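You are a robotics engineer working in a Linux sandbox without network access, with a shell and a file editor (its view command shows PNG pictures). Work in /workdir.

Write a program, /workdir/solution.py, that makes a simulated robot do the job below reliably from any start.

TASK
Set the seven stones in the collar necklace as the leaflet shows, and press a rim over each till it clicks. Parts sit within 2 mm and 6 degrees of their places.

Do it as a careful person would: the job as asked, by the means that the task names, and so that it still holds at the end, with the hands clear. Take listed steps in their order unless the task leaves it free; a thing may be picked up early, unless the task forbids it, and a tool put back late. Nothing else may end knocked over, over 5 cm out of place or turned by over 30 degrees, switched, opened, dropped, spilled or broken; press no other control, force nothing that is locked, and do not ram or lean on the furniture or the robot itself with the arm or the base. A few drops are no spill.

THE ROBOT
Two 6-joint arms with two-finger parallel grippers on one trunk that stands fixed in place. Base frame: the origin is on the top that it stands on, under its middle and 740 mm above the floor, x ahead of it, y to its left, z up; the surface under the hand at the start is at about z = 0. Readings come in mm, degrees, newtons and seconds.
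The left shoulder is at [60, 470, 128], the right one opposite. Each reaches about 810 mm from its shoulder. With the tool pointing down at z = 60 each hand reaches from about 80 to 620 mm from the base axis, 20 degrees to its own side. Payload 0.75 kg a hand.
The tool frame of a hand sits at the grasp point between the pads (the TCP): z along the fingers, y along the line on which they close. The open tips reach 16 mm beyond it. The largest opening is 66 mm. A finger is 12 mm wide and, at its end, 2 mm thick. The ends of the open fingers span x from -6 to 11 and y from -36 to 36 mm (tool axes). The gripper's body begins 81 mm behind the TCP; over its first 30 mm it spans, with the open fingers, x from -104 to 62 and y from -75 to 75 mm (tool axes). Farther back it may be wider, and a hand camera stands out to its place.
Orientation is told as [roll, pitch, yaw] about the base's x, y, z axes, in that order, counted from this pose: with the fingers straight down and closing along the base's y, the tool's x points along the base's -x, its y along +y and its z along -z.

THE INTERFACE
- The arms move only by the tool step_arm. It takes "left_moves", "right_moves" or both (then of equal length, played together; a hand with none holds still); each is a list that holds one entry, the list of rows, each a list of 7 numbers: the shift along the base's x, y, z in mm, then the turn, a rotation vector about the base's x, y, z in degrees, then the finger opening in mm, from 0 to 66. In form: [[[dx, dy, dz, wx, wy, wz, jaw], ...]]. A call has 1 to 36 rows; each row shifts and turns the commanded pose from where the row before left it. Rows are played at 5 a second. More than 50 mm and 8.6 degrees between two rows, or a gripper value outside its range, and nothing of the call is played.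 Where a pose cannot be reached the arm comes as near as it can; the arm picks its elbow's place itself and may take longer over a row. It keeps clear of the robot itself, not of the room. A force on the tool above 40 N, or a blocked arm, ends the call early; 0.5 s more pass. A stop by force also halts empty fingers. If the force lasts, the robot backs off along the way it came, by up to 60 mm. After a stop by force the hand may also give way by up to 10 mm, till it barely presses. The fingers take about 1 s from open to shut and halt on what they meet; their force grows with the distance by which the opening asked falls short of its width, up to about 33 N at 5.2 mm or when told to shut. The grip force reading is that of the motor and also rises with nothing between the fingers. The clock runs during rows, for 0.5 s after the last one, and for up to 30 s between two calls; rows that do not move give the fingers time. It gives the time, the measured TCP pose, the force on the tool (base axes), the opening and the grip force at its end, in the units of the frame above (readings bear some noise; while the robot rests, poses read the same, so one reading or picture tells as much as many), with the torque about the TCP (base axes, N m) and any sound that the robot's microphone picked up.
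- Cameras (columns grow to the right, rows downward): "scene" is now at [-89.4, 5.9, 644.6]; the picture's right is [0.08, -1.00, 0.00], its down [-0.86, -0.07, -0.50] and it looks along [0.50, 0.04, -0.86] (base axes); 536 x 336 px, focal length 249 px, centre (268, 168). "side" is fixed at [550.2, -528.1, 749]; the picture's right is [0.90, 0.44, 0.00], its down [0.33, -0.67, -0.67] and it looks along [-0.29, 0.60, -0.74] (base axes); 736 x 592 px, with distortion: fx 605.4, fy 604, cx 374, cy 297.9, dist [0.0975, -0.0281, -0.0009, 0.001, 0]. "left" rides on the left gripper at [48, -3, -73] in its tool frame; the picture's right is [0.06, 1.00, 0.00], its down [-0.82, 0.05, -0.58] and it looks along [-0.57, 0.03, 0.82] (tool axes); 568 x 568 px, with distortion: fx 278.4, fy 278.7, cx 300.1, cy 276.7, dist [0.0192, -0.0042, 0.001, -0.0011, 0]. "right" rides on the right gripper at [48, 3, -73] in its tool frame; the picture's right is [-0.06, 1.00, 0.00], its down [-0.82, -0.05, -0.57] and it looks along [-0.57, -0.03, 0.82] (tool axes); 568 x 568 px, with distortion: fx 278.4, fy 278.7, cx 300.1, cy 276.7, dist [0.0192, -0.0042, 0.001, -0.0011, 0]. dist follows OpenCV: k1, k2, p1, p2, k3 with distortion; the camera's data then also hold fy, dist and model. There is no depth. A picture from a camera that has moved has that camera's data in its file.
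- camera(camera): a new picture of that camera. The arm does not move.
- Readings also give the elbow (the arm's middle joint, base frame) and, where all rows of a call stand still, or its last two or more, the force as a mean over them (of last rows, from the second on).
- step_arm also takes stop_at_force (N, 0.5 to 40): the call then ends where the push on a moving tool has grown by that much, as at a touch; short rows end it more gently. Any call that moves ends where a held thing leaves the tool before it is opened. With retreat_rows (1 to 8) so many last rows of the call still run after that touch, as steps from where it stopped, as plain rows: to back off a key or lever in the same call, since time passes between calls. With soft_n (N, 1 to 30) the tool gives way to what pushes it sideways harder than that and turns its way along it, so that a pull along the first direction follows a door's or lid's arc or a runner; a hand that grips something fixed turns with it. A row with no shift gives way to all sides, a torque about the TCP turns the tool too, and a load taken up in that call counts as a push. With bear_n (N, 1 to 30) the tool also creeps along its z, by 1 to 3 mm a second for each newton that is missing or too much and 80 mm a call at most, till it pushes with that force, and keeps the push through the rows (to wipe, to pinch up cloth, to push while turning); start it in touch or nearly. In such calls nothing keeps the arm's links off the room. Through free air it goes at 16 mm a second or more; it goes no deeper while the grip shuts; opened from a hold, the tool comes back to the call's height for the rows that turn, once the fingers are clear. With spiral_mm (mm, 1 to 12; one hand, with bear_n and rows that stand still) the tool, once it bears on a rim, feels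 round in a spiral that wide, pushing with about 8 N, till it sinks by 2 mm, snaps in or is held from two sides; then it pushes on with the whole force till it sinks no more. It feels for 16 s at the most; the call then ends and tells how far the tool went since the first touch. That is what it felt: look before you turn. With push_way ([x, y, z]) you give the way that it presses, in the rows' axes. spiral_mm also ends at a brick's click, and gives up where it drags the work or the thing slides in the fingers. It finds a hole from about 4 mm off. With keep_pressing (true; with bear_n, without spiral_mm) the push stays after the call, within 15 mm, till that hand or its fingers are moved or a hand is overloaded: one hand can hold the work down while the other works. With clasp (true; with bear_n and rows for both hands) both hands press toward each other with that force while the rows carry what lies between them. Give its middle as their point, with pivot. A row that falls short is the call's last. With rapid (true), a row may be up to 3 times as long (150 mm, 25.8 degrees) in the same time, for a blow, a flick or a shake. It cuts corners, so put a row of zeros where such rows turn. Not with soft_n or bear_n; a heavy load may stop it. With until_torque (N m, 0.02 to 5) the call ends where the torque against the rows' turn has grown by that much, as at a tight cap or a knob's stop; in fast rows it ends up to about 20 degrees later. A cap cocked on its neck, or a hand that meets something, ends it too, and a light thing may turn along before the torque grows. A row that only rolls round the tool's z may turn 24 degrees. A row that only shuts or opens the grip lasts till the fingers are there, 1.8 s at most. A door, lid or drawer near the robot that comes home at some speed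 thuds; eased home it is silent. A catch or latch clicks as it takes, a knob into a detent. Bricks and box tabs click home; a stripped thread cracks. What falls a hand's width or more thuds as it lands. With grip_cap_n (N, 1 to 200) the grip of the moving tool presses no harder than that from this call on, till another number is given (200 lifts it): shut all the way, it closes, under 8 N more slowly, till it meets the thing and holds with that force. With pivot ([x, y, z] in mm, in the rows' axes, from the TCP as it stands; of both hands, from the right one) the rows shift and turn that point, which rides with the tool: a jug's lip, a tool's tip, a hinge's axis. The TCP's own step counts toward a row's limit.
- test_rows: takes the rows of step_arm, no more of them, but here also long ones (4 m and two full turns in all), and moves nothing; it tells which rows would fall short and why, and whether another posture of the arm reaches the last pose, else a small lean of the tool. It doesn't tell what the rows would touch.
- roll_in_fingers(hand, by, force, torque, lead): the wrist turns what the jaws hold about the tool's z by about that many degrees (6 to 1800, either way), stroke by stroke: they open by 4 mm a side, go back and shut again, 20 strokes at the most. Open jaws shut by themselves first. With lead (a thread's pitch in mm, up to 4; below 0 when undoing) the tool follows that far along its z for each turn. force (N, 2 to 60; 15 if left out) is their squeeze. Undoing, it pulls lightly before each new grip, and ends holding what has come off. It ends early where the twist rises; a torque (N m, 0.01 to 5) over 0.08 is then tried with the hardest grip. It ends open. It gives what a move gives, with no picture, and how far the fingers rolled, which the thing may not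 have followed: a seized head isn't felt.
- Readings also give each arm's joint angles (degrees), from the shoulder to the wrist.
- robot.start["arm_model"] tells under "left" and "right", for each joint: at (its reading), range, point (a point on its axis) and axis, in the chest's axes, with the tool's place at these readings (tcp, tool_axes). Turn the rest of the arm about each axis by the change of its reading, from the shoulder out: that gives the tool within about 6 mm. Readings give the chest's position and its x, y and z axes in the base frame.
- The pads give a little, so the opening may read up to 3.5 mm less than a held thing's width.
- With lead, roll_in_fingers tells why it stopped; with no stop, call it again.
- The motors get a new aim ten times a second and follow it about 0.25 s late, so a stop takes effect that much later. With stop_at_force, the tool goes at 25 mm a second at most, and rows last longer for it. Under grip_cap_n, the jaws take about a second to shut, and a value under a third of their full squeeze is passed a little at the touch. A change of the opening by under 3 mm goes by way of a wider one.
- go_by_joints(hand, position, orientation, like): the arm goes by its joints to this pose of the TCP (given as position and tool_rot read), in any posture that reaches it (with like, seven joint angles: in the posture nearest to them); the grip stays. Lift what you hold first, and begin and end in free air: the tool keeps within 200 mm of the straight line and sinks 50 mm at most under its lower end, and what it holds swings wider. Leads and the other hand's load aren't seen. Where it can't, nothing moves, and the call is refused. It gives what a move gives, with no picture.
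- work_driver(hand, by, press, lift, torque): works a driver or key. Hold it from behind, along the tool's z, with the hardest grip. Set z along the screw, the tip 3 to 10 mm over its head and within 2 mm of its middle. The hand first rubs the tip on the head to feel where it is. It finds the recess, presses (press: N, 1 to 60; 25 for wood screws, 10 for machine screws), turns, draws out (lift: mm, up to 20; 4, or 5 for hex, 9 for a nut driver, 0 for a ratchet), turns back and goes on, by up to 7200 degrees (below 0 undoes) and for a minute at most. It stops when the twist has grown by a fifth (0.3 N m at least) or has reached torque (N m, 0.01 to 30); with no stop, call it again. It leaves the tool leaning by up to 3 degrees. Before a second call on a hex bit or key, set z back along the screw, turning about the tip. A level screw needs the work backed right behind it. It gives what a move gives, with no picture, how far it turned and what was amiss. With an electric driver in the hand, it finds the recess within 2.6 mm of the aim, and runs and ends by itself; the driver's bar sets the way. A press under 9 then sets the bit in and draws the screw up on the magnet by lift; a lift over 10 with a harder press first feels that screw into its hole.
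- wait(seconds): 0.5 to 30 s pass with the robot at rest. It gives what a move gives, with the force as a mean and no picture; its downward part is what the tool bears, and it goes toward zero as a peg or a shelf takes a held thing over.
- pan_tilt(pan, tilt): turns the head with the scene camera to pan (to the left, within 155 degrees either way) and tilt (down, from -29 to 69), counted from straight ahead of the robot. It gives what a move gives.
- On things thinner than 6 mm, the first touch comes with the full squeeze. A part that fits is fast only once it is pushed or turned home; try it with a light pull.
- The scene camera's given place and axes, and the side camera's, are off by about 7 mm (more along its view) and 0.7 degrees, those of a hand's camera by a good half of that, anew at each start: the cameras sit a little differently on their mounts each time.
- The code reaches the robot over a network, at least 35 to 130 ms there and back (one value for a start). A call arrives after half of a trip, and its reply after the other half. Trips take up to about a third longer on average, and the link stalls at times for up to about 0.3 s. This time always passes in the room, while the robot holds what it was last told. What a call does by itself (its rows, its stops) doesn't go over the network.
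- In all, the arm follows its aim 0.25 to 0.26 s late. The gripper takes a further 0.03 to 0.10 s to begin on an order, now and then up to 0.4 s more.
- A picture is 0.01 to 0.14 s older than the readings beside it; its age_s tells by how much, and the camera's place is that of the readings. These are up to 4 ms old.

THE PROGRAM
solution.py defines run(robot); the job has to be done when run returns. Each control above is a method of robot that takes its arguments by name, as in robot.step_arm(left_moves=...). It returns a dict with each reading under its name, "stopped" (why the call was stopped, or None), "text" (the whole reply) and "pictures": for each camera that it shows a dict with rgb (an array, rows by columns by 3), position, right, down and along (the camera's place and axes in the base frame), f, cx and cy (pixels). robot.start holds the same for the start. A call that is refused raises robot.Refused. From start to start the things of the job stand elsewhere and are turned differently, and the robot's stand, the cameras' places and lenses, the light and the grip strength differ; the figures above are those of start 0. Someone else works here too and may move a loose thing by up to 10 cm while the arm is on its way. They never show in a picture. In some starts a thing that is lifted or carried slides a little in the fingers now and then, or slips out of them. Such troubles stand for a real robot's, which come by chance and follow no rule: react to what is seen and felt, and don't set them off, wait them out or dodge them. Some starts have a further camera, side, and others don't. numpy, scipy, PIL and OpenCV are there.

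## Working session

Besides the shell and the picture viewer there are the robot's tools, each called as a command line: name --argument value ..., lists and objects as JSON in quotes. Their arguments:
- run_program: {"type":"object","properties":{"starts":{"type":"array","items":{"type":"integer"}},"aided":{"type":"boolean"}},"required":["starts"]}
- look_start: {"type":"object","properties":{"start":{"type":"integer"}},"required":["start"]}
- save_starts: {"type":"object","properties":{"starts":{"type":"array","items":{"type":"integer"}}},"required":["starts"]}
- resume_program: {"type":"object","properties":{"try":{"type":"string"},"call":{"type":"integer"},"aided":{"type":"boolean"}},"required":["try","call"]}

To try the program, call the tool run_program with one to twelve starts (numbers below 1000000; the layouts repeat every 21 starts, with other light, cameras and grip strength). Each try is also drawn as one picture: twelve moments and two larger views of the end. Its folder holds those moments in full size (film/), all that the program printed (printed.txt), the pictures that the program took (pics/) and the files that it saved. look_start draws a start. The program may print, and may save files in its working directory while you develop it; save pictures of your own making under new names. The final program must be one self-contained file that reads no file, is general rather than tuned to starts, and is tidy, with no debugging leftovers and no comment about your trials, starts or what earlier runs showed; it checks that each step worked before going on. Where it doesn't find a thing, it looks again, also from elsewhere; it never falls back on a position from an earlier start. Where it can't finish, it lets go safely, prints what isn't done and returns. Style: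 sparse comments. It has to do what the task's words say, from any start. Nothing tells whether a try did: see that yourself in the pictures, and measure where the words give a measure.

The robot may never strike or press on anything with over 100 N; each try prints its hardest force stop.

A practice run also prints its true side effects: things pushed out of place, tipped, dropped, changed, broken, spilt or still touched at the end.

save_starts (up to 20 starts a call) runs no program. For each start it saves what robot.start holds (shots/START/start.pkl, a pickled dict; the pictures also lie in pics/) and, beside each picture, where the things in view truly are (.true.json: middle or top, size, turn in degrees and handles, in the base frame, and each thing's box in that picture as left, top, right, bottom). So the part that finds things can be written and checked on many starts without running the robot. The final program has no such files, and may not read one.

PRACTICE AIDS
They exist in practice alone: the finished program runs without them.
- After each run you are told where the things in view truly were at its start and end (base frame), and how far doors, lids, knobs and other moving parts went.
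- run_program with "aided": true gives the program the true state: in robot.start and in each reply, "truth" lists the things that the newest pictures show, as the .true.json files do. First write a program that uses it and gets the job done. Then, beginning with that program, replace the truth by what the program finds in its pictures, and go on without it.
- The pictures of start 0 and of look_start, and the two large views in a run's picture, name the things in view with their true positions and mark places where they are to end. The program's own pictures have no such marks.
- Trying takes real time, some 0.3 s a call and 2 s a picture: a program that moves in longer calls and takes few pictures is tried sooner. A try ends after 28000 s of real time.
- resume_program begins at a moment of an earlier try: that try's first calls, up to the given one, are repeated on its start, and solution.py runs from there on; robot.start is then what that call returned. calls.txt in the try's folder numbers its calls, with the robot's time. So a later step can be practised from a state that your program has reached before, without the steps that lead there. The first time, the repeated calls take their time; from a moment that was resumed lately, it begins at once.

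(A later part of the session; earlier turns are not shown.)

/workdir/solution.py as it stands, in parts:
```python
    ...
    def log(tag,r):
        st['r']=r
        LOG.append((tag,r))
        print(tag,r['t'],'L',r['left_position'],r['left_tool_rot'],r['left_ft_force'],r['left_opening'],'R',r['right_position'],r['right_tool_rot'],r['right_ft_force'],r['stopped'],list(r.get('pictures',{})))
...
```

View /workdir/pics/a.png

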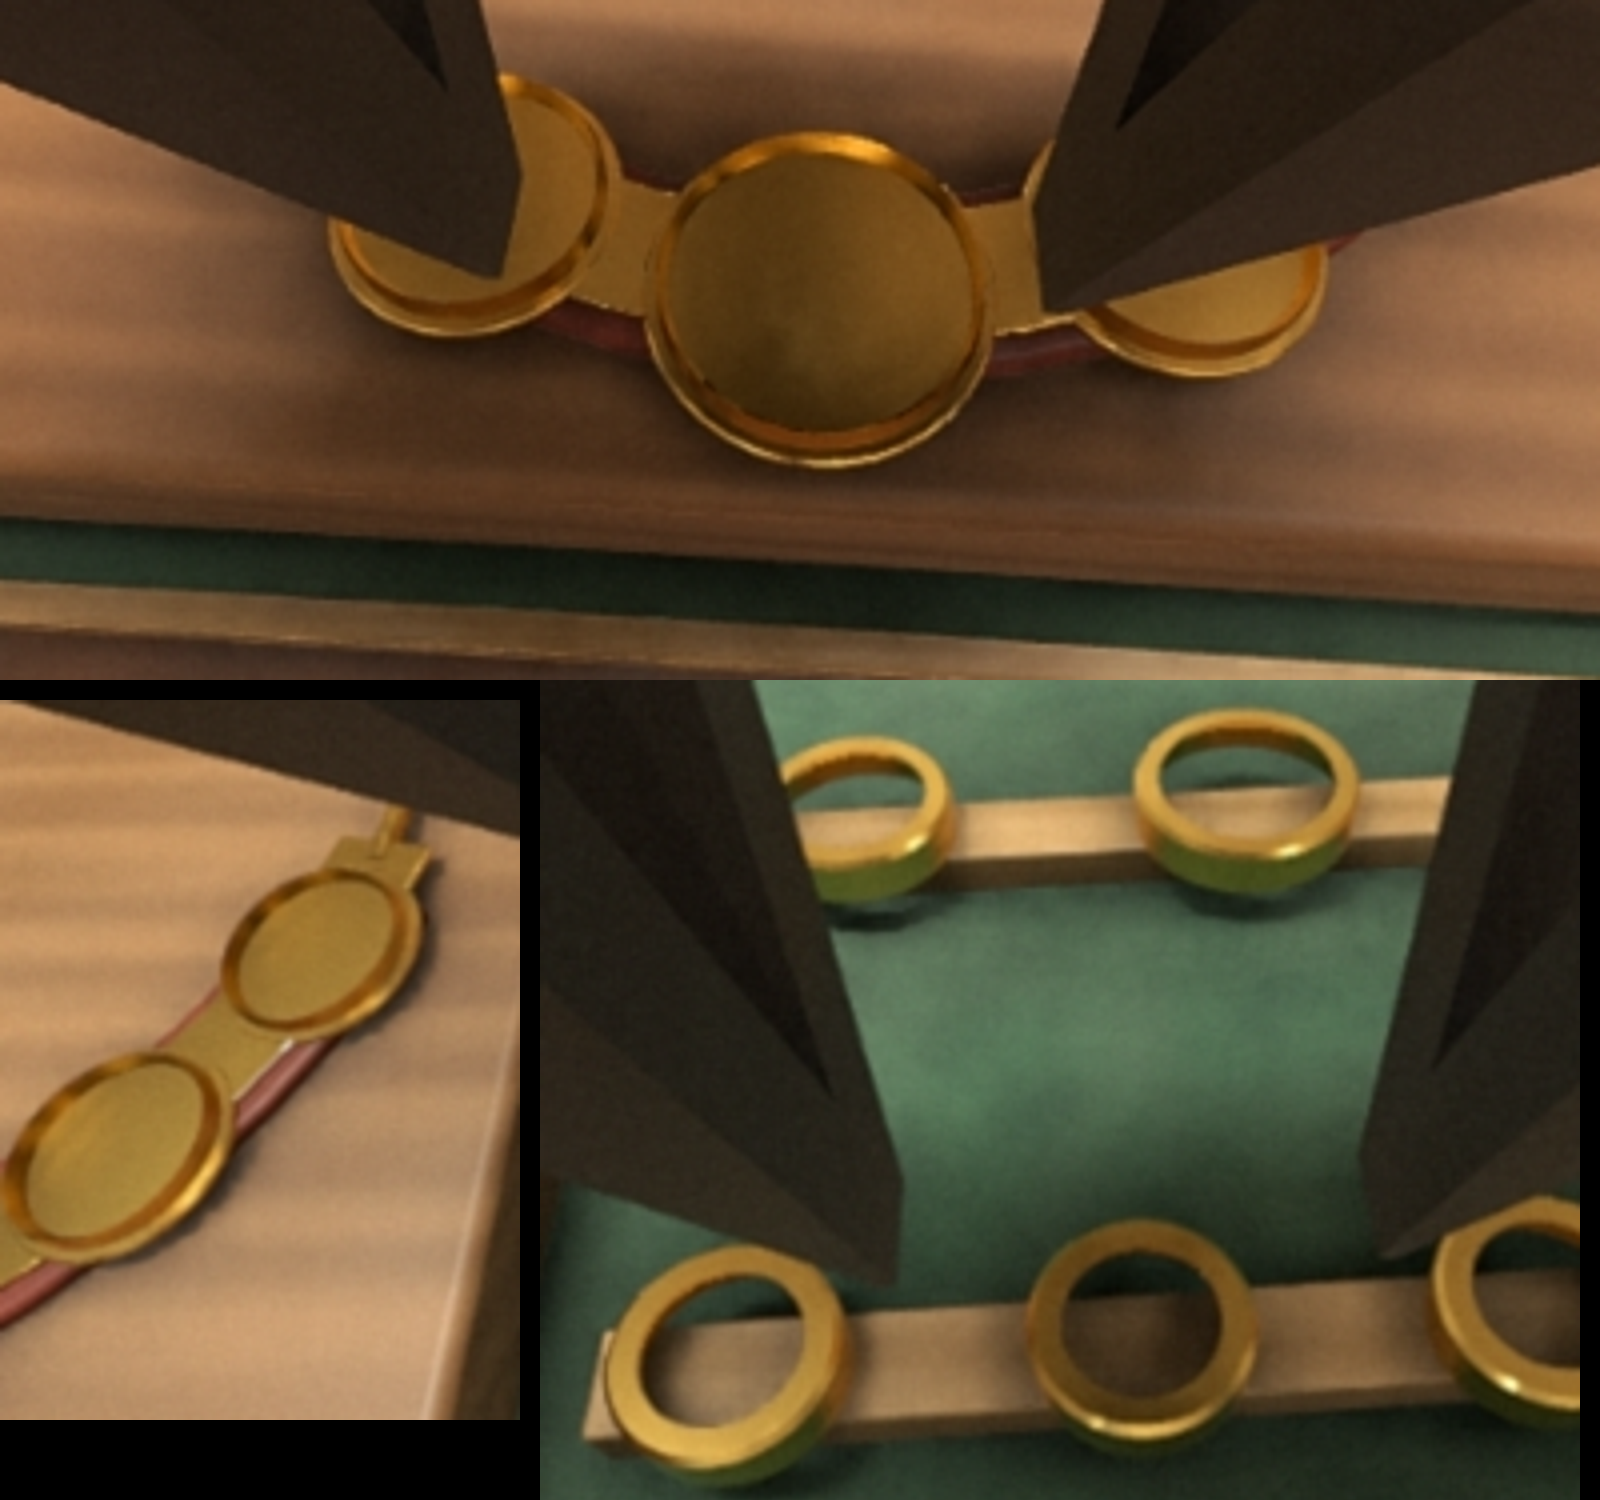

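```bash
cd /workdir; cat > kin.py <<'E'
import numpy as np
from scipy.spatial.transform import Rotation as Rot
DOWN=np.diag([-1.,1,-1])
def rot_of(rpy): return Rot.from_euler('xyz',rpy,degrees=True).as_matrix()@DOWN
def expm(v): return Rot.from_rotvec(v).as_matrix()
def logm(R): return Rot.from_matrix(R).as_rotvec()
IDX=[0,1,3,4,5,6]
class Kin:
    def __init__(s,start,h):
        m=start['arm_model'][h]
        s.q0=np.radians(m['at'])[IDX]
        c=np.array(start['chest position'])
        s.pts=np.array(m['point'])[IDX]+c
        s.ax=np.array(m['axis'])[IDX]; s.ax/=np.linalg.norm(s.ax,axis=1)[:,None]
        s.p0=np.array(m['tcp'])+c
        s.R0=Rot.from_matrix(np.array(m['tool_axes']).T).as_matrix()
    def fk(s,q,jac=False):
        R=np.eye(3);t=np.zeros(3);A=[];P=[]
        for a,p,d in zip(s.ax,s.pts,q-s.q0):
            A.append(R@a);P.append(R@p+t)
            E=expm(a*d); t=R@(p-E@p)+t; R=R@E
        p=R@s.p0+t; R=R@s.R0
        if not jac: return p,R
        A=np.array(A);P=np.array(P)
        return p,R,np.vstack([np.cross(A,p-P).T,A.T])
    def ik(s,p,R,q):
        q=q.copy()
        for i in range(30):
            pp,RR,J=s.fk(q,True)
            e=np.r_[p-pp,logm(R@RR.T)]
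            d=np.linalg.solve(J,e); q+=d*min(1,.3/max(abs(d).max(),1e-9))
            if abs(d).max()<1e-7:break
        return q
E
cat > a1.py <<'E'
import pickle,numpy as np
from kin import *
np.set_printoptions(precision=2,suppress=True,linewidth=200)
L=pickle.load(open('runs/003_start0/log.pkl','rb'))
st=L[0][1]
for h in('left','right'):
    K=Kin(st,h); 
    pc=np.array(st[h+'_position']);Rc=rot_of(st[h+'_tool_rot'])
    for tag,r in L:
        if tag=='pic' or not (h in tag or tag=='start'):continue
        if tag!='start': pc=np.array(eval(tag.split(' ',2)[2]),float)
        q=np.radians(r[h+'_joint angles'])[IDX]
        p,R,J=K.fk(q,True)
        qm=K.ik(np.array(r[h+'_position']),rot_of(r[h+'_tool_rot']),q)
        qc=K.ik(pc,Rc,q)
        tau=-J.T@np.r_[np.array(r[h+'_ft_force'])/1000,r[h+'_moment']]
        print(tag.ljust(26),p-r[h+'_position'],np.degrees(qm),np.degrees(qc-qm),tau)
E
python3 a1.py
```

```text
start                      [ 0.52 -0.31  0.04] [49.32  0.83 81.39  0.01 98.45 49.28] [0. 0. 0. 0. 0. 0.] [ 0.12  0.07  0.02  0.06 -0.02 -0.02]
go left [340, 124, 120]    [ 0.19 -0.03 -0.18] [50.81 18.42 85.59  0.11 76.73 50.64] [ 0.21  0.97 -1.19 -0.08  0.15  0.32] [ 0.03 -1.89 -5.66  0.07 -3.56  0.03]
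go left [340, 124, 60]     [ 0.04 -0.78 -0.1 ] [50.96 22.06 90.9  -0.05 67.   50.74] [ 0.06  1.05 -0.26  0.08 -0.09  0.23] [0.39 2.39 2.22 0.22 0.28 0.04]
go left [340, 124, 120]    [ 0.18 -0.13  0.38] [51.   20.78 85.81  0.01 76.   50.73] [ 0.02 -1.39 -1.41  0.02  0.88  0.24] [ 0.01 -3.43 -2.18  0.02  0.31 -0.  ]
go left [220, -20, 150]    [ 0.43 -0.05 -0.08] [71.83 33.31 56.15  0.04 91.2  71.59] [ 0.01  0.77 -1.48  0.22  0.68  0.22] [-0.21 -2.37 -6.24 -0.11 -4.43  0.05]
go left [220, -20, 110]    [ 0.34 -0.05 -0.52] [71.94 33.67 61.92 -0.02 84.61 71.7 ] [-0.11  0.84 -0.35  0.29 -0.08  0.06] [0.46 2.87 2.31 0.17 0.38 0.09]
go left [220, -20, 80]     [-0.21 -0.03 -0.02] [71.97 34.54 66.4   0.01 79.17 71.73] [-0.14  1.03 -0.89  0.26  0.36  0.01] [ 0.09  2.32  2.31 -0.05  0.62  0.01]
go left [221, -20, 80]     [-0.02 -0.58  0.26] [71.99 34.78 66.58 -0.02 79.16 71.75] [-0.25  0.85 -1.19  0.29  0.43 -0.11] [ 0.48  0.39 -1.51  0.11 -1.55 -0.02]
go left [222, -20, 80]     [-0.04 -0.41  0.36] [71.99 34.85 66.66 -0.02 79.01 71.75] [-0.36  0.86 -1.39  0.29  0.63 -0.22] [-0.16 -1.05 -4.73 -0.14 -3.46 -0.01]
go left [223, -20, 80]     [ 0.05 -0.32  0.28] [71.81 35.05 66.54 -0.05 79.03 71.68] [-0.29  0.73 -1.39  0.32  0.67 -0.25] [-0.02 -1.98 -6.2  -0.12 -4.11 -0.06]
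go left [224, -20, 80]     [ 0.05 -0.19  0.11] [71.72 35.17 66.27 -0.05 79.18 71.59] [-0.3   0.68 -1.25  0.32  0.57 -0.26] [-0.56 -2.44 -6.61 -0.3  -4.26 -0.04]
go left [225, -20, 80]     [-0.4  -0.31  0.21] [71.57 35.18 66.27 -0.05 79.16 71.44] [-0.25  0.74 -1.38  0.32  0.64 -0.21] [-0.77 -1.17 -3.79 -0.36 -2.55  0.  ]
go left [226, -20, 80]     [-0.2  -0.17  0.23] [71.49 35.3  66.04 -0.05 79.27 71.36] [-0.29  0.7  -1.29  0.32  0.59 -0.25] [-0.33 -2.17 -6.37 -0.2  -4.17 -0.05]
go left [225, -20, 80]     [-0.3  -0.07  0.23] [71.49 35.33 65.99 -0.05 79.29 71.36] [-0.17  0.6  -1.11  0.32  0.51 -0.13] [-0.11 -0.26 -2.14 -0.12 -1.62 -0.03]
go left [224, -20, 80]     [-0.3  -0.07  0.33] [71.49 35.33 66.01 -0.05 79.28 71.36] [-0.07  0.52 -0.99  0.32  0.47 -0.03] [ 0.25  0.2  -1.23  0.04 -1.12  0.01]
go left [223, -20, 80]     [ 0.07  0.11 -0.46] [71.53 35.33 66.03 -0.05 79.25 71.4 ] [-0.01  0.45 -0.89  0.32  0.44  0.03] [ 0.32  0.64 -0.29  0.09 -0.6   0.04]
go left [222, -20, 80]     [ 0.07 -0.16 -0.16] [71.72 35.29 66.16 -0.05 79.16 71.49] [-0.1   0.42 -0.89  0.32  0.47  0.04] [-0.3   1.33  1.12 -0.18  0.21  0.04]
go left [221, -20, 80]     [ 0.28 -0.49  0.03] [71.73 35.29 66.2  -0.05 79.13 71.5 ] [-0.    0.35 -0.8   0.32  0.46  0.14] [-0.06  1.46  1.1  -0.07  0.13  0.03]
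go left [220, -20, 80]     [-0.11 -0.39 -0.18] [71.88 35.35 66.26 -0.02 79.23 71.64] [-0.05  0.22 -0.74  0.29  0.3   0.1 ] [0.21 2.58 3.78 0.   1.75 0.  ]
go left [219, -20, 80]     [-0.   -0.43  0.01] [72.   35.33 66.42 -0.05 79.18 71.77] [-0.06  0.16 -0.78  0.32  0.29  0.08] [0.3  1.77 2.58 0.06 1.16 0.04]
go left [218, -20, 80]     [-0.39 -0.18 -0.5 ] [72.07 35.31 66.45 -0.05 79.17 71.84] [-0.02  0.11 -0.69  0.32  0.26  0.12] [0.56 1.31 2.38 0.18 1.24 0.03]
go left [218, -19, 80]     [ 0.29 -0.   -0.32] [72.14 35.33 66.76 -0.01 79.06 71.9 ] [-0.12 -0.12 -0.62  0.29  0.2   0.02] [0.38 2.63 4.22 0.13 2.09 0.03]
go left [218, -18, 80]     [ 0.24 -0.12 -0.25] [72.15 35.3  67.22 -0.08 78.82 71.92] [-0.17 -0.3  -0.71  0.35  0.28 -0.04] [-0.28  1.71  4.16 -0.14  2.46 -0.01]
go left [218, -17, 80]     [ 0.2   0.12 -0.56] [72.17 35.34 67.2  -0.11 78.9  71.95] [-0.22 -0.55 -0.31  0.38  0.04 -0.1 ] [ 0.09  1.3   3.77 -0.01  2.35  0.02]
go left [218, -16, 80]     [ 0.32 -0.41  0.41] [72.14 35.26 67.64 -0.04 78.66 71.9 ] [-0.23 -0.69 -0.39  0.32  0.13 -0.09] [ 0.1   1.87  4.82 -0.01  2.91  0.01]
go left [218, -15, 80]     [ 0.49 -0.3   0.29] [72.13 35.28 68.2  -0.07 78.5  71.9 ] [-0.26 -0.91 -0.58  0.35  0.13 -0.12] [-0.2   1.35  4.66 -0.17  3.02 -0.03]
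go left [218, -14, 80]     [ 0.51  0.1  -0.  ] [72.16 35.26 68.36 -0.1  78.45 71.93] [-0.32 -1.11 -0.38  0.38  0.03 -0.19] [ 0.37  1.43  5.34  0.09  3.56 -0.03]
go left [218, -14, 81]     [ 0.51 -0.1  -0.  ] [72.15 35.22 68.43 -0.1  78.41 71.93] [-0.31 -1.11 -0.57  0.38  0.22 -0.18] [ 0.19 -0.33  2.42  0.03  2.23 -0.01]
go left [218, -14, 82]     [ 0.5  -0.38  0.57] [72.1  35.2  68.52 -0.01 78.38 71.86] [-0.26 -1.13 -0.77  0.28  0.41 -0.11] [-0.16  1.24  5.67 -0.08  4.08  0.01]
go left [218, -14, 83]     [ 0.49  0.04 -0.03] [72.02 35.18 68.54 -0.01 78.39 71.87] [-0.18 -1.15 -0.9   0.28  0.57 -0.13] [-0.61 -1.11  1.4  -0.33  1.87 -0.03]
go left [218, -14, 84]     [ 0.39  0.27 -0.21] [72.02 35.14 68.55 -0.01 78.4  71.87] [-0.17 -1.17 -1.03  0.28  0.71 -0.12] [-0.34 -0.81  1.47 -0.16  1.91 -0.02]
go left [218, -14, 85]     [ 0.38 -0.1  -0.4 ] [72.03 35.13 68.55 -0.07 78.62 71.89] [-0.19 -1.2  -1.14  0.34  0.66 -0.14] [-0.11 -1.38  1.35 -0.09  2.08 -0.02]
go left [218, -14, 86]     [ 0.44 -0.28  0.71] [72.03 35.04 68.64 -0.07 78.61 71.89] [-0.19 -1.16 -1.35  0.34  0.83 -0.14] [ 0.14 -1.61  1.38  0.    2.22 -0.01]
start                      [ 0.37  0.01 -0.64] [ 61.35  26.09  44.38  -0.03 110.31  61.19] [0. 0. 0. 0. 0. 0.] [-0.28  0.24 -0.04 -0.12 -0.22 -0.02]
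go right [250, -203, 120]  [ 0.47 -0.29 -0.09] [ 54.72  -1.79 112.97  -0.03  70.15  54.57] [-0.03  0.2   0.09 -0.1  -0.84  0.01] [-0.27  0.39  4.62 -0.21  2.56 -0.04]
go right [250, -203, 60]   [ 0.27 -0.29 -0.39] [ 54.39   1.66 119.67   0.06  58.34  54.11] [ 0.3   2.08 -0.33 -0.21 -0.64  0.51] [-0.71  1.99  2.36 -0.22  0.24  0.06]
go right [250, -203, 60]   [-0.01 -0.28 -0.37] [ 54.33   1.85 119.78   0.09  58.18  54.04] [ 0.35  1.89 -0.45 -0.23 -0.48  0.58] [-0.18  1.61  1.24 -0.09 -0.08 -0.01]
go right [250, -203, 60]   [ 0.28 -0.37 -0.51] [ 54.37   1.94 120.16   0.11  57.85  54.07] [ 0.32  1.8  -0.83 -0.26 -0.15  0.55] [ 0.02  0.45 -1.22 -0.01 -0.79 -0.  ]
go right [340, -226, 60]   [-0.17  0.17  0.02] [ 41.26   8.83 111.26   0.2   59.95  41.12] [ 0.01  2.02 -1.75 -0.54  0.4   0.18] [ 0.05 -1.2  -5.1  -0.01 -2.49 -0.01]
go right [250, -250, 200]  [ 0.3  -0.16 -0.02] [ 49.01 -11.99 109.38   0.14  84.04  49.04] [ 0.36 -0.14 -0.73 -0.33  0.19  0.21] [ 0.15 -2.36 -2.45  0.11  0.35  0.01]
```

```bash
cd /workdir; cat > e2.py <<'E'
import pickle
LOG=[]
def run(robot):
    st=robot.start
    K={h:Kin(st,h) for h in('left','right')}
    cmd={h:(np.array(st[h+'_position'],float),rot_of(st[h+'_tool_rot'])) for h in K}
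    LOG.append(('start',st,None))
    def go(tag,T,n=None,hold=0):
        kw={}
        n=n or max(2,max(int(np.linalg.norm(T[h][0]-cmd[h][0])/25)+1 for h in T))
        for h,(p,R) in T.items():
            d=(p-cmd[h][0])/n; w=np.degrees(logm(R@cmd[h][1].T))/n
            kw[h+'_moves']=[[[*map(float,d),*map(float,w),40.]]*n+[[0,0,0,0,0,0,40.]]*hold]
            cmd[h]=(p,R)
        r=robot.step_arm(**kw)
        LOG.append((tag,r,dict(cmd)))
    P={'left':np.array([230,130,140.]),'right':np.array([230,-130,140.])}
    go('go',{h:(P[h],DOWN) for h in K})
    q0={h:K[h].ik(P[h],DOWN,K[h].q0) for h in K}
    amp=np.radians([.5,1,1,.5,.5,.5])
    seq=list(np.arange(1,13)*.25)+list(3-np.arange(1,25)*.25)+list(-3+np.arange(1,25)*.25)
    for a in seq:
        go('tri %.2f'%a,{h:K[h].fk(q0[h]+a*amp) for h in K},1)
    for i in range(8):
        LOG.append(('wait',robot.wait(seconds=2 if i<5 else 10),dict(cmd)))
    for a in [-3,3,1,2,-3,-1,-2,0,4,0,-4,0]:
        go('step %.2f'%a,{h:K[h].fk(q0[h]+a*amp) for h in K},2)
        LOG.append(('wait',robot.wait(seconds=.5),dict(cmd)))
        LOG.append(('wait',robot.wait(seconds=.5),dict(cmd)))
    pickle.dump(LOG,open('log.pkl','wb'))
E
cat kin.py e2.py > solution.py
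```

```text
(no output)
```

run_program --starts '[0,5]'

```text
start 0: the program ran to its end; ended at 130 s after 105 calls; force stops 0; side effects: none; picture: runs/004_start0/film.png
truly, at the start (base frame, mm): turquoise cabochon middle [186.0, 225.0, 14.0], turned -118.0 degrees; carnelian cabochon middle [340.0, 248.0, 22.0], turned 127.0 degrees; carnelian cabochon middle [340.0, 124.0, 22.0], turned 164.0 degrees; moonstone cabochon middle [250.0, 209.0, 22.0], turned -159.0 degrees; moonstone cabochon middle [250.0, 117.0, 22.0], turned -122.0 degrees; lapis cabochon middle [250.0, 163.0, 22.0], turned -85.0 degrees; lapis cabochon middle [250.0, 255.0, 22.0], turned -48.0 degrees; large bezel rim middle [340.0, -226.0, 20.0], turned 90.0 degrees; medium bezel rim middle [340.0, -164.0, 20.0], turned 90.0 degrees; medium bezel rim middle [340.0, -288.0, 20.0], turned 90.0 degrees; small bezel rim middle [250.0, -295.0, 20.0], turned 90.0 degrees; small bezel rim middle [250.0, -249.0, 20.0], turned 90.0 degrees; small bezel rim middle [250.0, -203.0, 20.0], turned 90.0 degrees; small bezel rim middle [250.0, -157.0, 20.0], turned 90.0 degrees; collar setting block middle [285.0, -20.0, 24.0], turned -90.0 degrees; green work board middle [325.0, -20.0, 8.0], turned -90.0 degrees
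truly, at the end (base frame, mm): turquoise cabochon middle [186.0, 225.0, 14.0], turned -118.0 degrees; carnelian cabochon middle [340.0, 248.0, 22.0], turned 127.0 degrees; carnelian cabochon middle [340.0, 124.0, 22.0], turned 164.0 degrees; moonstone cabochon middle [250.0, 209.0, 22.0], turned -159.0 degrees; moonstone cabochon middle [250.0, 117.0, 22.0], turned -122.0 degrees; lapis cabochon middle [250.0, 163.0, 22.0], turned -85.0 degrees; lapis cabochon middle [250.0, 255.0, 22.0], turned -48.0 degrees; large bezel rim middle [340.0, -226.0, 20.0], turned 90.0 degrees; medium bezel rim middle [340.0, -164.0, 20.0], turned 90.0 degrees; medium bezel rim middle [340.0, -288.0, 20.0], turned 90.0 degrees; small bezel rim middle [250.0, -295.0, 20.0], turned 90.0 degrees; small bezel rim middle [250.0, -249.0, 20.0], turned 90.0 degrees; small bezel rim middle [250.0, -203.0, 20.0], turned 90.0 degrees; small bezel rim middle [250.0, -157.0, 20.0], turned 90.0 degrees; collar setting block middle [285.0, -20.0, 24.0], turned -90.0 degrees; green work board middle [325.0, -20.0, 8.0], turned -90.0 degrees

start 5: the program ran to its end; ended at 139 s after 105 calls; force stops 0; side effects: none; picture: runs/004_start5/film.png
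truly, at the start (base frame, mm): turquoise cabochon middle [155.0, 108.0, 6.0], turned -80.0 degrees; carnelian cabochon middle [340.0, 298.0, 22.0], turned 127.0 degrees; carnelian cabochon middle [340.0, 174.0, 22.0], turned 164.0 degrees; moonstone cabochon middle [250.0, 259.0, 22.0], turned -159.0 degrees; moonstone cabochon middle [250.0, 167.0, 22.0], turned -122.0 degrees; lapis cabochon middle [250.0, 213.0, 22.0], turned -85.0 degrees; lapis cabochon middle [250.0, 305.0, 22.0], turned -48.0 degrees; large bezel rim middle [340.0, -176.0, 20.0], turned 90.0 degrees; medium bezel rim middle [340.0, -114.0, 20.0], turned 90.0 degrees; medium bezel rim middle [340.0, -238.0, 20.0], turned 90.0 degrees; small bezel rim middle [250.0, -245.0, 20.0], turned 90.0 degrees; small bezel rim middle [250.0, -199.0, 20.0], turned 90.0 degrees; small bezel rim middle [250.0, -153.0, 20.0], turned 90.0 degrees; small bezel rim middle [250.0, -107.0, 20.0], turned 90.0 degrees; collar setting block middle [285.0, 30.0, 24.0], turned -90.0 degrees; green work board middle [325.0, 30.0, 8.0], turned -90.0 degrees
truly, at the end (base frame, mm): turquoise cabochon middle [155.0, 108.0, 6.0], turned -80.0 degrees; carnelian cabochon middle [340.0, 298.0, 22.0], turned 127.0 degrees; carnelian cabochon middle [340.0, 174.0, 22.0], turned 164.0 degrees; moonstone cabochon middle [250.0, 259.0, 22.0], turned -159.0 degrees; moonstone cabochon middle [250.0, 167.0, 22.0], turned -122.0 degrees; lapis cabochon middle [250.0, 213.0, 22.0], turned -85.0 degrees; lapis cabochon middle [250.0, 305.0, 22.0], turned -48.0 degrees; large bezel rim middle [340.0, -176.0, 20.0], turned 90.0 degrees; medium bezel rim middle [340.0, -114.0, 20.0], turned 90.0 degrees; medium bezel rim middle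 [340.0, -238.0, 20.0], turned 90.0 degrees; small bezel rim middle [250.0, -245.0, 20.0], turned 90.0 degrees; small bezel rim middle [250.0, -199.0, 20.0], turned 90.0 degrees; small bezel rim middle [250.0, -153.0, 20.0], turned 90.0 degrees; small bezel rim middle [250.0, -107.0, 20.0], turned 90.0 degrees; collar setting block middle [285.0, 30.0, 24.0], turned -90.0 degrees; green work board middle [325.0, 30.0, 8.0], turned -90.0 degrees
```

```bash
cd /workdir; cat > a2.py <<'E'
import pickle,numpy as np,sys
from kin import *
np.set_printoptions(precision=2,suppress=True,linewidth=220,floatmode='fixed',sign=' ')
L=pickle.load(open(sys.argv[1]+'/log.pkl','rb'))
st=L[0][1]
h=sys.argv[2]
K=Kin(st,h); q1=None
for tag,r,cmd in L[1:]:
    q=np.radians(r[h+'_joint angles'])[IDX]
    qm=K.ik(np.array(r[h+'_position']),rot_of(r[h+'_tool_rot']),q)
    qc=K.ik(*cmd[h],q)
    if q1 is None: q1=qc
    print(tag.ljust(10),r['t'],np.degrees(qm-q1),np.degrees(qc-qm),r[h+'_ft_force'])
E
python3 a2.py runs/004_start0 left
```

```text
go         2.0 [ 0.16 -1.29  0.49 -0.23 -0.10  0.02] [-0.16  1.29 -0.49  0.23  0.10 -0.02] [2.2, -2.2, 6.6]
tri 0.25   2.7 [ 0.47 -0.80  0.53 -0.33 -0.22  0.36] [-0.35  1.05 -0.28  0.45  0.35 -0.23] [0.4, 0.9, 3.7]
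tri 0.50   3.5 [ 0.47 -0.53  0.69 -0.14 -0.12  0.40] [-0.22  1.03 -0.19  0.39  0.37 -0.15] [0.5, -1.3, 3.9]
tri 0.75   4.2 [ 0.45 -0.37  0.97  0.05 -0.01  0.33] [-0.07  1.12 -0.22  0.32  0.39  0.04] [1.5, -0.8, 3.4]
tri 1.00   5.0 [ 0.48 -0.23  1.52  0.29 -0.04  0.30] [ 0.02  1.23 -0.52  0.21  0.54  0.20] [2.4, -1.1, 5.7]
tri 1.25   5.8 [ 0.78  0.14  1.60  0.35  0.08  0.67] [-0.16  1.11 -0.35  0.27  0.54 -0.05] [-0.1, -0.6, 5.0]
tri 1.50   6.5 [ 0.81  0.38  1.89  0.54  0.10  0.63] [-0.06  1.12 -0.39  0.21  0.65  0.12] [1.1, -0.4, 4.2]
tri 1.75   7.3 [ 1.04  0.59  2.15  0.61  0.20  0.83] [-0.17  1.16 -0.40  0.26  0.67  0.05] [0.5, -2.5, 4.2]
tri 2.00   8.0 [ 1.18  1.10  2.24  0.50  0.76  0.97] [-0.18  0.90 -0.24  0.50  0.24  0.03] [-1.3, 2.2, 2.3]
tri 2.25   8.8 [ 1.28  1.26  2.57  0.69  0.90  1.29] [-0.16  0.99 -0.32  0.44  0.23 -0.17] [-2.0, 3.8, 0.6]
tri 2.50   9.5 [ 1.32  1.51  2.68  0.90  1.07  1.35] [-0.07  0.99 -0.18  0.35  0.18 -0.10] [0.2, 2.5, 2.5]
tri 2.75   10.3 [ 1.51  1.84  2.82  1.01  1.07  1.38] [-0.14  0.91 -0.07  0.36  0.30 -0.00] [0.6, -0.5, 3.5]
tri 3.00   11.1 [ 1.54  2.02  3.03  1.22  1.22  1.41] [-0.04  0.98 -0.03  0.28  0.28  0.09] [1.8, -0.9, 4.5]
tri 2.75   11.8 [ 1.53  2.02  3.10  1.18  1.24  1.41] [-0.16  0.73 -0.35  0.20  0.13 -0.03] [3.3, -4.1, 5.2]
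tri 2.50   12.6 [ 1.59  1.98  3.23  0.99  1.07  1.43] [-0.34  0.52 -0.73  0.26  0.18 -0.18] [-1.0, 1.0, 0.7]
tri 2.25   13.3 [ 1.27  2.00  3.14  1.04  1.18  1.09] [-0.14  0.25 -0.89  0.08 -0.06  0.04] [-3.1, 5.8, -4.8]
tri 2.00   14.1 [ 1.26  2.02  3.09  0.86  1.13  1.15] [-0.26 -0.02 -1.09  0.14 -0.13 -0.15] [-2.9, 5.2, -4.0]
tri 1.75   14.8 [ 1.04  1.99  2.82  0.87  0.89  0.95] [-0.17 -0.24 -1.07  0.01 -0.02 -0.07] [-3.0, 4.7, -4.8]
tri 1.50   15.6 [ 1.04  2.02  2.53  0.39  0.72  1.02] [-0.29 -0.52 -1.03  0.36  0.03 -0.27] [-1.7, 3.0, -6.7]
tri 1.25   16.4 [ 0.97  1.96  2.26  0.42  0.52  0.96] [-0.35 -0.71 -1.01  0.20  0.11 -0.34] [1.0, -2.1, -4.7]
tri 1.00   17.2 [ 0.83  1.97  2.07  0.21  0.38  0.80] [-0.33 -0.97 -1.07  0.29  0.12 -0.30] [-0.2, -0.7, -6.4]
tri 0.75   18.0 [ 0.83  1.88  1.64  0.01  0.37  0.78] [-0.46 -1.13 -0.89  0.36  0.01 -0.40] [-0.3, 0.8, -7.6]
tri 0.50   18.7 [ 0.67  1.20  1.59  0.09  0.03  0.71] [-0.42 -0.70 -1.09  0.16  0.22 -0.46] [2.4, -4.9, -4.0]
tri 0.25   19.5 [ 0.66  1.08  1.29 -0.16 -0.00  0.69] [-0.53 -0.83 -1.04  0.28  0.13 -0.56] [1.7, -4.1, -5.4]
tri 0.00   20.2 [ 0.55  0.88  1.15 -0.30 -0.06  0.72] [-0.55 -0.88 -1.15  0.30  0.06 -0.72] [-1.1, -0.6, -7.6]
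tri -0.25  21.1 [ 0.48  0.85  0.57 -0.49  0.02  0.72] [-0.61 -1.10 -0.82  0.37 -0.15 -0.84] [0.6, -0.3, -7.4]
tri -0.50  21.9 [ 0.22  0.49  0.49 -0.60 -0.04  0.49] [-0.47 -0.99 -0.99  0.35 -0.21 -0.74] [-0.8, 0.5, -6.5]
tri -0.75  22.6 [ 0.00  0.18  0.22 -0.60 -0.36 -0.13] [-0.38 -0.93 -0.97  0.23 -0.02 -0.24] [-0.4, -3.7, -5.2]
tri -1.00  23.6 [-0.11  0.16 -0.20 -0.79 -0.45 -0.20] [-0.39 -1.16 -0.80  0.29 -0.05 -0.30] [-0.6, 0.4, -7.9]
tri -1.25  24.3 [-0.29  0.06 -0.52 -0.92 -0.44 -0.24] [-0.34 -1.31 -0.73  0.30 -0.19 -0.38] [-0.8, -0.7, -7.2]
tri -1.50  25.1 [-0.43 -0.49 -0.58 -1.00 -0.77 -0.38] [-0.32 -1.01 -0.92  0.25  0.02 -0.37] [1.2, -3.5, -5.5]
tri -1.75  25.9 [-0.46 -0.65 -0.96 -1.14 -0.86 -0.30] [-0.41 -1.10 -0.79  0.26 -0.02 -0.58] [-0.8, -0.1, -7.8]
tri -2.00  26.7 [-0.64 -0.89 -1.20 -1.22 -0.87 -0.47] [-0.36 -1.11 -0.80  0.22 -0.13 -0.53] [-0.4, -0.5, -7.7]
tri -2.25  27.4 [-0.65 -1.06 -1.51 -1.40 -0.93 -0.35] [-0.48 -1.19 -0.74  0.28 -0.20 -0.77] [-0.3, -1.6, -7.2]
tri -2.50  28.2 [-1.04 -1.59 -1.56 -1.47 -1.21 -1.16] [-0.21 -0.91 -0.94  0.22 -0.04 -0.09] [1.4, -4.1, -4.0]
tri -2.75  29.0 [-1.11 -1.59 -1.79 -1.46 -1.21 -1.25] [-0.26 -1.16 -0.96  0.08 -0.16 -0.12] [0.2, -0.7, -6.8]
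tri -3.00  29.7 [-1.26 -1.98 -2.06 -1.57 -1.41 -1.32] [-0.24 -1.02 -0.94  0.07 -0.09 -0.18] [0.4, -2.6, -6.0]
tri -2.75  30.5 [-1.29 -1.97 -2.09 -1.56 -1.61 -1.35] [-0.09 -0.78 -0.66  0.18  0.23 -0.02] [3.5, -6.1, -2.6]
tri -2.50  31.2 [-1.14 -2.01 -2.13 -1.62 -1.44 -1.19] [-0.11 -0.49 -0.37  0.37  0.19 -0.06] [4.0, -5.5, -0.9]
tri -2.25  32.0 [-0.85 -2.05 -2.08 -1.64 -1.45 -1.00] [-0.27 -0.20 -0.17  0.51  0.32 -0.13] [4.9, -8.9, 3.5]
tri -2.00  32.7 [-0.82 -2.03 -1.93 -1.47 -1.29 -0.89] [-0.18  0.03 -0.07  0.47  0.29 -0.11] [3.7, -6.1, 1.2]
tri -1.75  33.5 [-0.77 -2.07 -1.41 -1.44 -1.20 -0.92] [-0.11  0.32 -0.34  0.56  0.32  0.04] [5.6, -8.2, 3.8]
tri -1.50  34.2 [-0.45 -2.09 -0.94 -1.35 -1.23 -0.29] [-0.30  0.59 -0.56  0.60  0.48 -0.46] [4.1, -6.4, 4.5]
tri -1.25  35.0 [-0.41 -2.07 -0.92 -1.04 -0.99 -0.22] [-0.22  0.82 -0.33  0.42  0.37 -0.41] [1.4, -1.5, 3.0]
tri -1.00  35.8 [-0.39 -1.86 -0.71 -0.95 -0.70 -0.20] [-0.11  0.86 -0.29  0.45  0.20 -0.30] [-1.1, 4.1, 0.2]
tri -0.75  36.5 [-0.16 -1.79 -0.42 -0.92 -0.70 -0.06] [-0.22  1.04 -0.33  0.54  0.32 -0.31] [2.1, -2.4, 6.1]
tri -0.50  37.3 [-0.13 -1.53 -0.33 -0.73 -0.52 -0.07] [-0.12  1.03 -0.17  0.48  0.27 -0.18] [0.1, 1.6, 3.7]
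tri -0.25  38.0 [-0.04 -1.24 -0.27 -0.55 -0.32 -0.11] [-0.09  0.99  0.02  0.42  0.19 -0.01] [1.5, -1.4, 4.0]
tri 0.00   38.8 [ 0.11 -1.23  0.33 -0.37 -0.39  0.00] [-0.11  1.23 -0.33  0.37  0.39 -0.00] [1.8, -1.1, 4.5]
tri 0.25   39.5 [ 0.16 -0.88  0.52 -0.19 -0.40  0.01] [-0.04  1.13 -0.27  0.31  0.52  0.12] [0.0, -1.4, 4.4]
tri 0.50   40.5 [ 0.37 -0.57  0.67 -0.05 -0.23  0.48] [-0.12  1.07 -0.17  0.30  0.48 -0.23] [1.2, -1.1, 4.3]
tri 0.75   41.2 [ 0.43 -0.27  0.77  0.10 -0.01  0.70] [-0.05  1.02 -0.02  0.28  0.39 -0.32] [0.6, -1.1, 5.0]
tri 1.00   42.1 [ 0.60 -0.10  1.09  0.25  0.12  0.83] [-0.10  1.10 -0.09  0.25  0.38 -0.33] [0.0, -1.1, 4.6]
tri 1.25   42.9 [ 0.70  0.07  1.53  0.41  0.13  0.97] [-0.07  1.18 -0.28  0.22  0.50 -0.35] [0.3, 0.4, 2.6]
tri 1.50   43.7 [ 0.93  0.42  1.57  0.48  0.54  1.17] [-0.18  1.08 -0.07  0.27  0.21 -0.42] [-0.2, 1.0, 2.7]
tri 1.75   44.4 [ 1.12  0.74  1.96  0.60  0.55  1.31] [-0.25  1.01 -0.21  0.28  0.33 -0.43] [-0.6, 1.5, 2.5]
tri 2.00   45.2 [ 1.28  0.80  2.32  0.62  0.57  1.44] [-0.28  1.20 -0.32  0.38  0.43 -0.44] [1.5, -1.2, 5.4]
tri 2.25   45.9 [ 1.39  1.09  2.45  0.73  0.65  1.41] [-0.27  1.16 -0.20  0.40  0.47 -0.28] [2.2, -1.0, 3.5]
tri 2.50   46.7 [ 1.47  1.31  2.78  0.85  0.81  1.51] [-0.22  1.19 -0.28  0.40  0.44 -0.26] [0.0, 1.6, 2.3]
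tri 2.75   47.5 [ 1.58  1.68  2.92  1.07  0.82  1.54] [-0.21  1.07 -0.17  0.31  0.55 -0.16] [1.2, -1.5, 4.8]
tri 3.00   48.2 [ 1.75  2.05  3.04  1.11  1.23  1.65] [-0.25  0.95 -0.04  0.39  0.27 -0.15] [0.9, -0.5, 3.7]
wait       50.8 [ 1.81  2.15  3.05  1.08  1.43  1.71] [-0.31  0.85 -0.05  0.42  0.07 -0.21] [-0.6, 1.0, 2.7]
wait       53.3 [ 1.80  2.20  3.09  1.13  1.47  1.67] [-0.30  0.80 -0.09  0.37  0.03 -0.17] [-0.1, 1.6, 1.9]
wait       55.9 [ 1.80  2.25  3.15  1.09  1.45  1.68] [-0.30  0.75 -0.15  0.41  0.05 -0.18] [-0.4, 2.9, 2.0]
wait       58.4 [ 1.75  2.26  3.21  1.17  1.43  1.60] [-0.25  0.74 -0.21  0.33  0.07 -0.10] [-0.8, 2.0, 1.4]
wait       61.0 [ 1.82  2.29  3.22  1.14  1.48  1.68] [-0.32  0.71 -0.22  0.36  0.02 -0.18] [-0.5, 1.4, 1.5]
wait       71.5 [ 1.84  2.42  3.24  1.15  1.55  1.68] [-0.34  0.58 -0.24  0.35 -0.05 -0.18] [0.1, 2.5, 1.6]
wait       82.1 [ 1.84  2.51  3.24  1.20  1.60  1.65] [-0.34  0.49 -0.24  0.30 -0.10 -0.15] [-0.3, 2.1, 1.0]
wait       92.7 [ 1.90  2.52  3.33  1.16  1.58  1.72] [-0.40  0.48 -0.33  0.34 -0.08 -0.22] [-0.6, 1.8, 0.9]
step -3.00 93.6 [-1.27 -1.92 -2.07 -1.49 -1.18 -1.23] [-0.23 -1.08 -0.93 -0.01 -0.32 -0.27] [-2.0, -1.3, -6.6]
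wait       94.7 [-1.29 -1.95 -2.33 -1.66 -1.21 -1.23] [-0.21 -1.05 -0.67  0.16 -0.29 -0.27] [-1.0, -0.8, -5.7]
wait       95.7 [-1.32 -1.97 -2.39 -1.61 -1.22 -1.28] [-0.18 -1.03 -0.61  0.11 -0.28 -0.22] [1.5, -2.1, -4.7]
step 3.00  96.8 [ 1.78  1.58  3.22  0.80  1.25  2.00] [-0.28  1.42 -0.22  0.70  0.25 -0.50] [1.7, -1.9, 3.8]
wait       97.8 [ 1.73  1.73  3.28  1.15  1.29  2.02] [-0.23  1.27 -0.28  0.35  0.21 -0.52] [0.4, 0.1, 4.8]
wait       98.9 [ 1.75  1.76  3.32  1.11  1.32  2.04] [-0.25  1.24 -0.32  0.39  0.18 -0.54] [0.4, -1.1, 4.2]
step 1.00  99.9 [ 0.79  1.82  1.78  0.31  0.87  0.82] [-0.29 -0.82 -0.78  0.19 -0.37 -0.32] [-2.5, 1.4, -6.1]
wait       100.9 [ 0.73  1.81  1.68  0.35  0.88  0.76] [-0.23 -0.81 -0.68  0.15 -0.38 -0.26] [-1.1, 1.9, -5.6]
wait       102.0 [ 0.75  1.77  1.66  0.30  0.82  0.79] [-0.25 -0.77 -0.66  0.20 -0.32 -0.29] [-1.2, 0.0, -4.8]
step 2.00  102.9 [ 1.04  1.67  2.04  0.70  0.71  0.96] [-0.04  0.33 -0.04  0.30  0.29  0.04] [4.1, -5.8, 2.7]
wait       104.0 [ 1.09  1.69  2.07  0.66  0.74  1.02] [-0.09  0.31 -0.07  0.34  0.26 -0.02] [2.8, -4.7, 2.2]
wait       105.0 [ 1.08  1.73  2.08  0.70  0.83  0.98] [-0.08  0.27 -0.08  0.30  0.17  0.02] [3.7, -4.3, 1.5]
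step -3.00 106.0 [-1.07 -2.26 -1.87 -1.70 -1.13 -0.89] [-0.43 -0.74 -1.13  0.20 -0.37 -0.61] [-0.5, -0.9, -6.8]
wait       107.0 [-1.18 -2.31 -2.08 -1.63 -1.19 -1.03] [-0.32 -0.69 -0.92  0.13 -0.31 -0.47] [0.0, -1.7, -7.0]
wait       108.1 [-1.19 -2.40 -2.01 -1.69 -1.29 -0.94] [-0.31 -0.60 -0.99  0.19 -0.21 -0.56] [-0.1, -2.0, -5.1]
step -1.00 109.2 [-0.45 -2.03 -0.92 -0.88 -0.86 -0.49] [-0.05  1.03 -0.08  0.38  0.36 -0.01] [0.6, 1.1, 2.9]
wait       110.3 [-0.50 -1.87 -0.91 -0.84 -0.67 -0.54] [-0.00  0.87 -0.09  0.34  0.17  0.04] [-0.6, 2.7, 1.6]
wait       111.4 [-0.49 -1.88 -0.85 -0.84 -0.72 -0.54] [-0.01  0.88 -0.15  0.34  0.22  0.04] [-0.8, 2.8, 1.0]
step -2.00 112.5 [-0.61 -1.84 -1.17 -1.34 -0.81 -0.54] [-0.39 -0.16 -0.83  0.34 -0.19 -0.46] [-3.4, 5.3, -5.0]
wait       113.6 [-0.59 -1.87 -1.19 -1.39 -0.89 -0.52] [-0.41 -0.13 -0.81  0.39 -0.11 -0.48] [-2.7, 5.0, -4.6]
wait       114.6 [-0.64 -1.86 -1.26 -1.33 -0.92 -0.58] [-0.36 -0.14 -0.74  0.33 -0.08 -0.42] [-3.1, 4.9, -4.8]
step 0.00  115.6 [ 0.11 -1.22  0.25 -0.60 -0.56 -0.04] [-0.11  1.22 -0.25  0.60  0.56  0.04] [0.9, -1.4, 4.7]
wait       116.6 [ 0.08 -0.99  0.31 -0.33 -0.26  0.17] [-0.08  0.99 -0.31  0.33  0.26 -0.17] [0.9, -1.1, 5.2]
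wait       117.7 [ 0.12 -0.94  0.31 -0.37 -0.21  0.21] [-0.12  0.94 -0.31  0.37  0.21 -0.21] [1.7, -0.3, 4.2]
step 4.00  118.7 [ 2.00  2.43  4.55  1.63  1.27  1.99] [ 0.00  1.57 -0.55  0.37  0.73  0.01] [1.3, -2.1, 4.1]
wait       119.7 [ 2.22  2.63  4.64  1.66  1.51  2.27] [-0.22  1.37 -0.64  0.34  0.49 -0.27] [-0.3, 1.7, 2.1]
wait       120.8 [ 2.18  2.65  4.67  1.75  1.51  2.19] [-0.18  1.35 -0.67  0.25  0.49 -0.19] [-1.5, 2.7, 2.7]
step 0.00  121.8 [ 0.30  1.11  0.95 -0.12  0.22  0.42] [-0.30 -1.11 -0.95  0.12 -0.22 -0.42] [-0.9, -1.4, -6.5]
wait       122.8 [ 0.29  0.93  0.94 -0.13 -0.03  0.42] [-0.29 -0.93 -0.94  0.13  0.03 -0.42] [0.8, -4.5, -3.9]
wait       123.9 [ 0.34  0.92  0.87 -0.22 -0.00  0.49] [-0.34 -0.92 -0.87  0.22  0.00 -0.49] [1.6, -4.4, -4.4]
step -4.00 124.8 [-1.65 -2.86 -3.21 -2.18 -1.78 -1.74] [-0.35 -1.14 -0.79  0.18 -0.22 -0.26] [0.0, -0.8, -7.5]
wait       125.9 [-1.66 -2.85 -3.40 -2.21 -1.73 -1.75] [-0.34 -1.15 -0.60  0.21 -0.27 -0.25] [-0.1, -0.7, -6.3]
wait       126.9 [-1.65 -2.89 -3.44 -2.26 -1.79 -1.74] [-0.35 -1.11 -0.56  0.26 -0.21 -0.26] [0.4, -1.1, -6.1]
step 0.00  127.9 [ 0.15 -0.96  0.18 -0.56 -0.83  0.08] [-0.15  0.96 -0.18  0.56  0.83 -0.08] [1.4, -0.9, 4.0]
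wait       128.9 [ 0.24 -0.69  0.36 -0.42 -0.65  0.15] [-0.24  0.69 -0.36  0.42  0.65 -0.15] [-1.8, 1.9, 1.8]
wait       130.0 [ 0.19 -0.70  0.40 -0.33 -0.64  0.07] [-0.19  0.70 -0.40  0.33  0.64 -0.07] [-2.1, 2.7, 0.3]
```

```bash
cd /workdir; cat > e3.py <<'E'
import pickle
LOG=[]
def run(robot):
    st=robot.start
    K={h:Kin(st,h) for h in('left','right')}
    cmd={h:(np.array(st[h+'_position'],float),rot_of(st[h+'_tool_rot'])) for h in K}
    LOG.append(('start',st,None))
    B=np.array([t['centre'] for t in st['truth']['things'] if 'block' in t['name']][0] if isinstance(st['truth'],dict) else [t['centre'] for t in st['truth'] if 'block' in t['name']][0]); B[2]=0
    last={}
    def go(h,p,yaw,jaw=40.,pic=True,tilt=0):
        p=B+p; R=expm([0,0,np.radians(yaw)])@expm([0,np.radians(tilt),0])@DOWN
        w=np.degrees(logm(R@cmd[h][1].T))
        n=max(2,int(np.linalg.norm(p-cmd[h][0])/30)+1,int(np.linalg.norm(w)/8)+1)
        d=(p-cmd[h][0])/n
        r=robot.step_arm(**{h+'_moves':[[[*map(float,d),*map(float,w/n),jaw]]*n+[[0,0,0,0,0,0,jaw]]*3]})
        cmd[h]=(p,R)
        if pic: r['pictures']=robot.camera(camera=h)['pictures']
        print(h,p,yaw,r[h+'_position'],r[h+'_tool_rot'],r['stopped'])
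        LOG.append((h,r,dict(cmd)))
    go('right',[0,-300,220],0,66.,False)
    for h,s in(('left',1),('right',-1)):
        go(h,[0,s*200,200],0,66.)
        go(h,[20,s*190,110],0,66.)
        go(h,[0,s*60,200],0,66.)
        go(h,[-10,0,140],0,66.)
        go(h,[-20,0,100],0,66.)
        go(h,[-62,0,80],0,66.)
        go(h,[-62,0,80],-s*45,40.)
        go(h,[-62,0,75],-s*90,36.)
        go(h,[-50,s*40,75],-s*90,30.)
        go(h,[0,s*40,130],-s*90,66.)
        go(h,[-20,-s*60,80],-s*45,20.)
        go(h,[-20,s*60,80],s*30,25.)
        go(h,[-90,0,75],0,66.,tilt=-25)
        go(h,[0,s*300,220],0,66.,False)
    pickle.dump(LOG,open('log.pkl','wb'))
E
cat kin.py e3.py > solution.py
```

```text
(no output)
```

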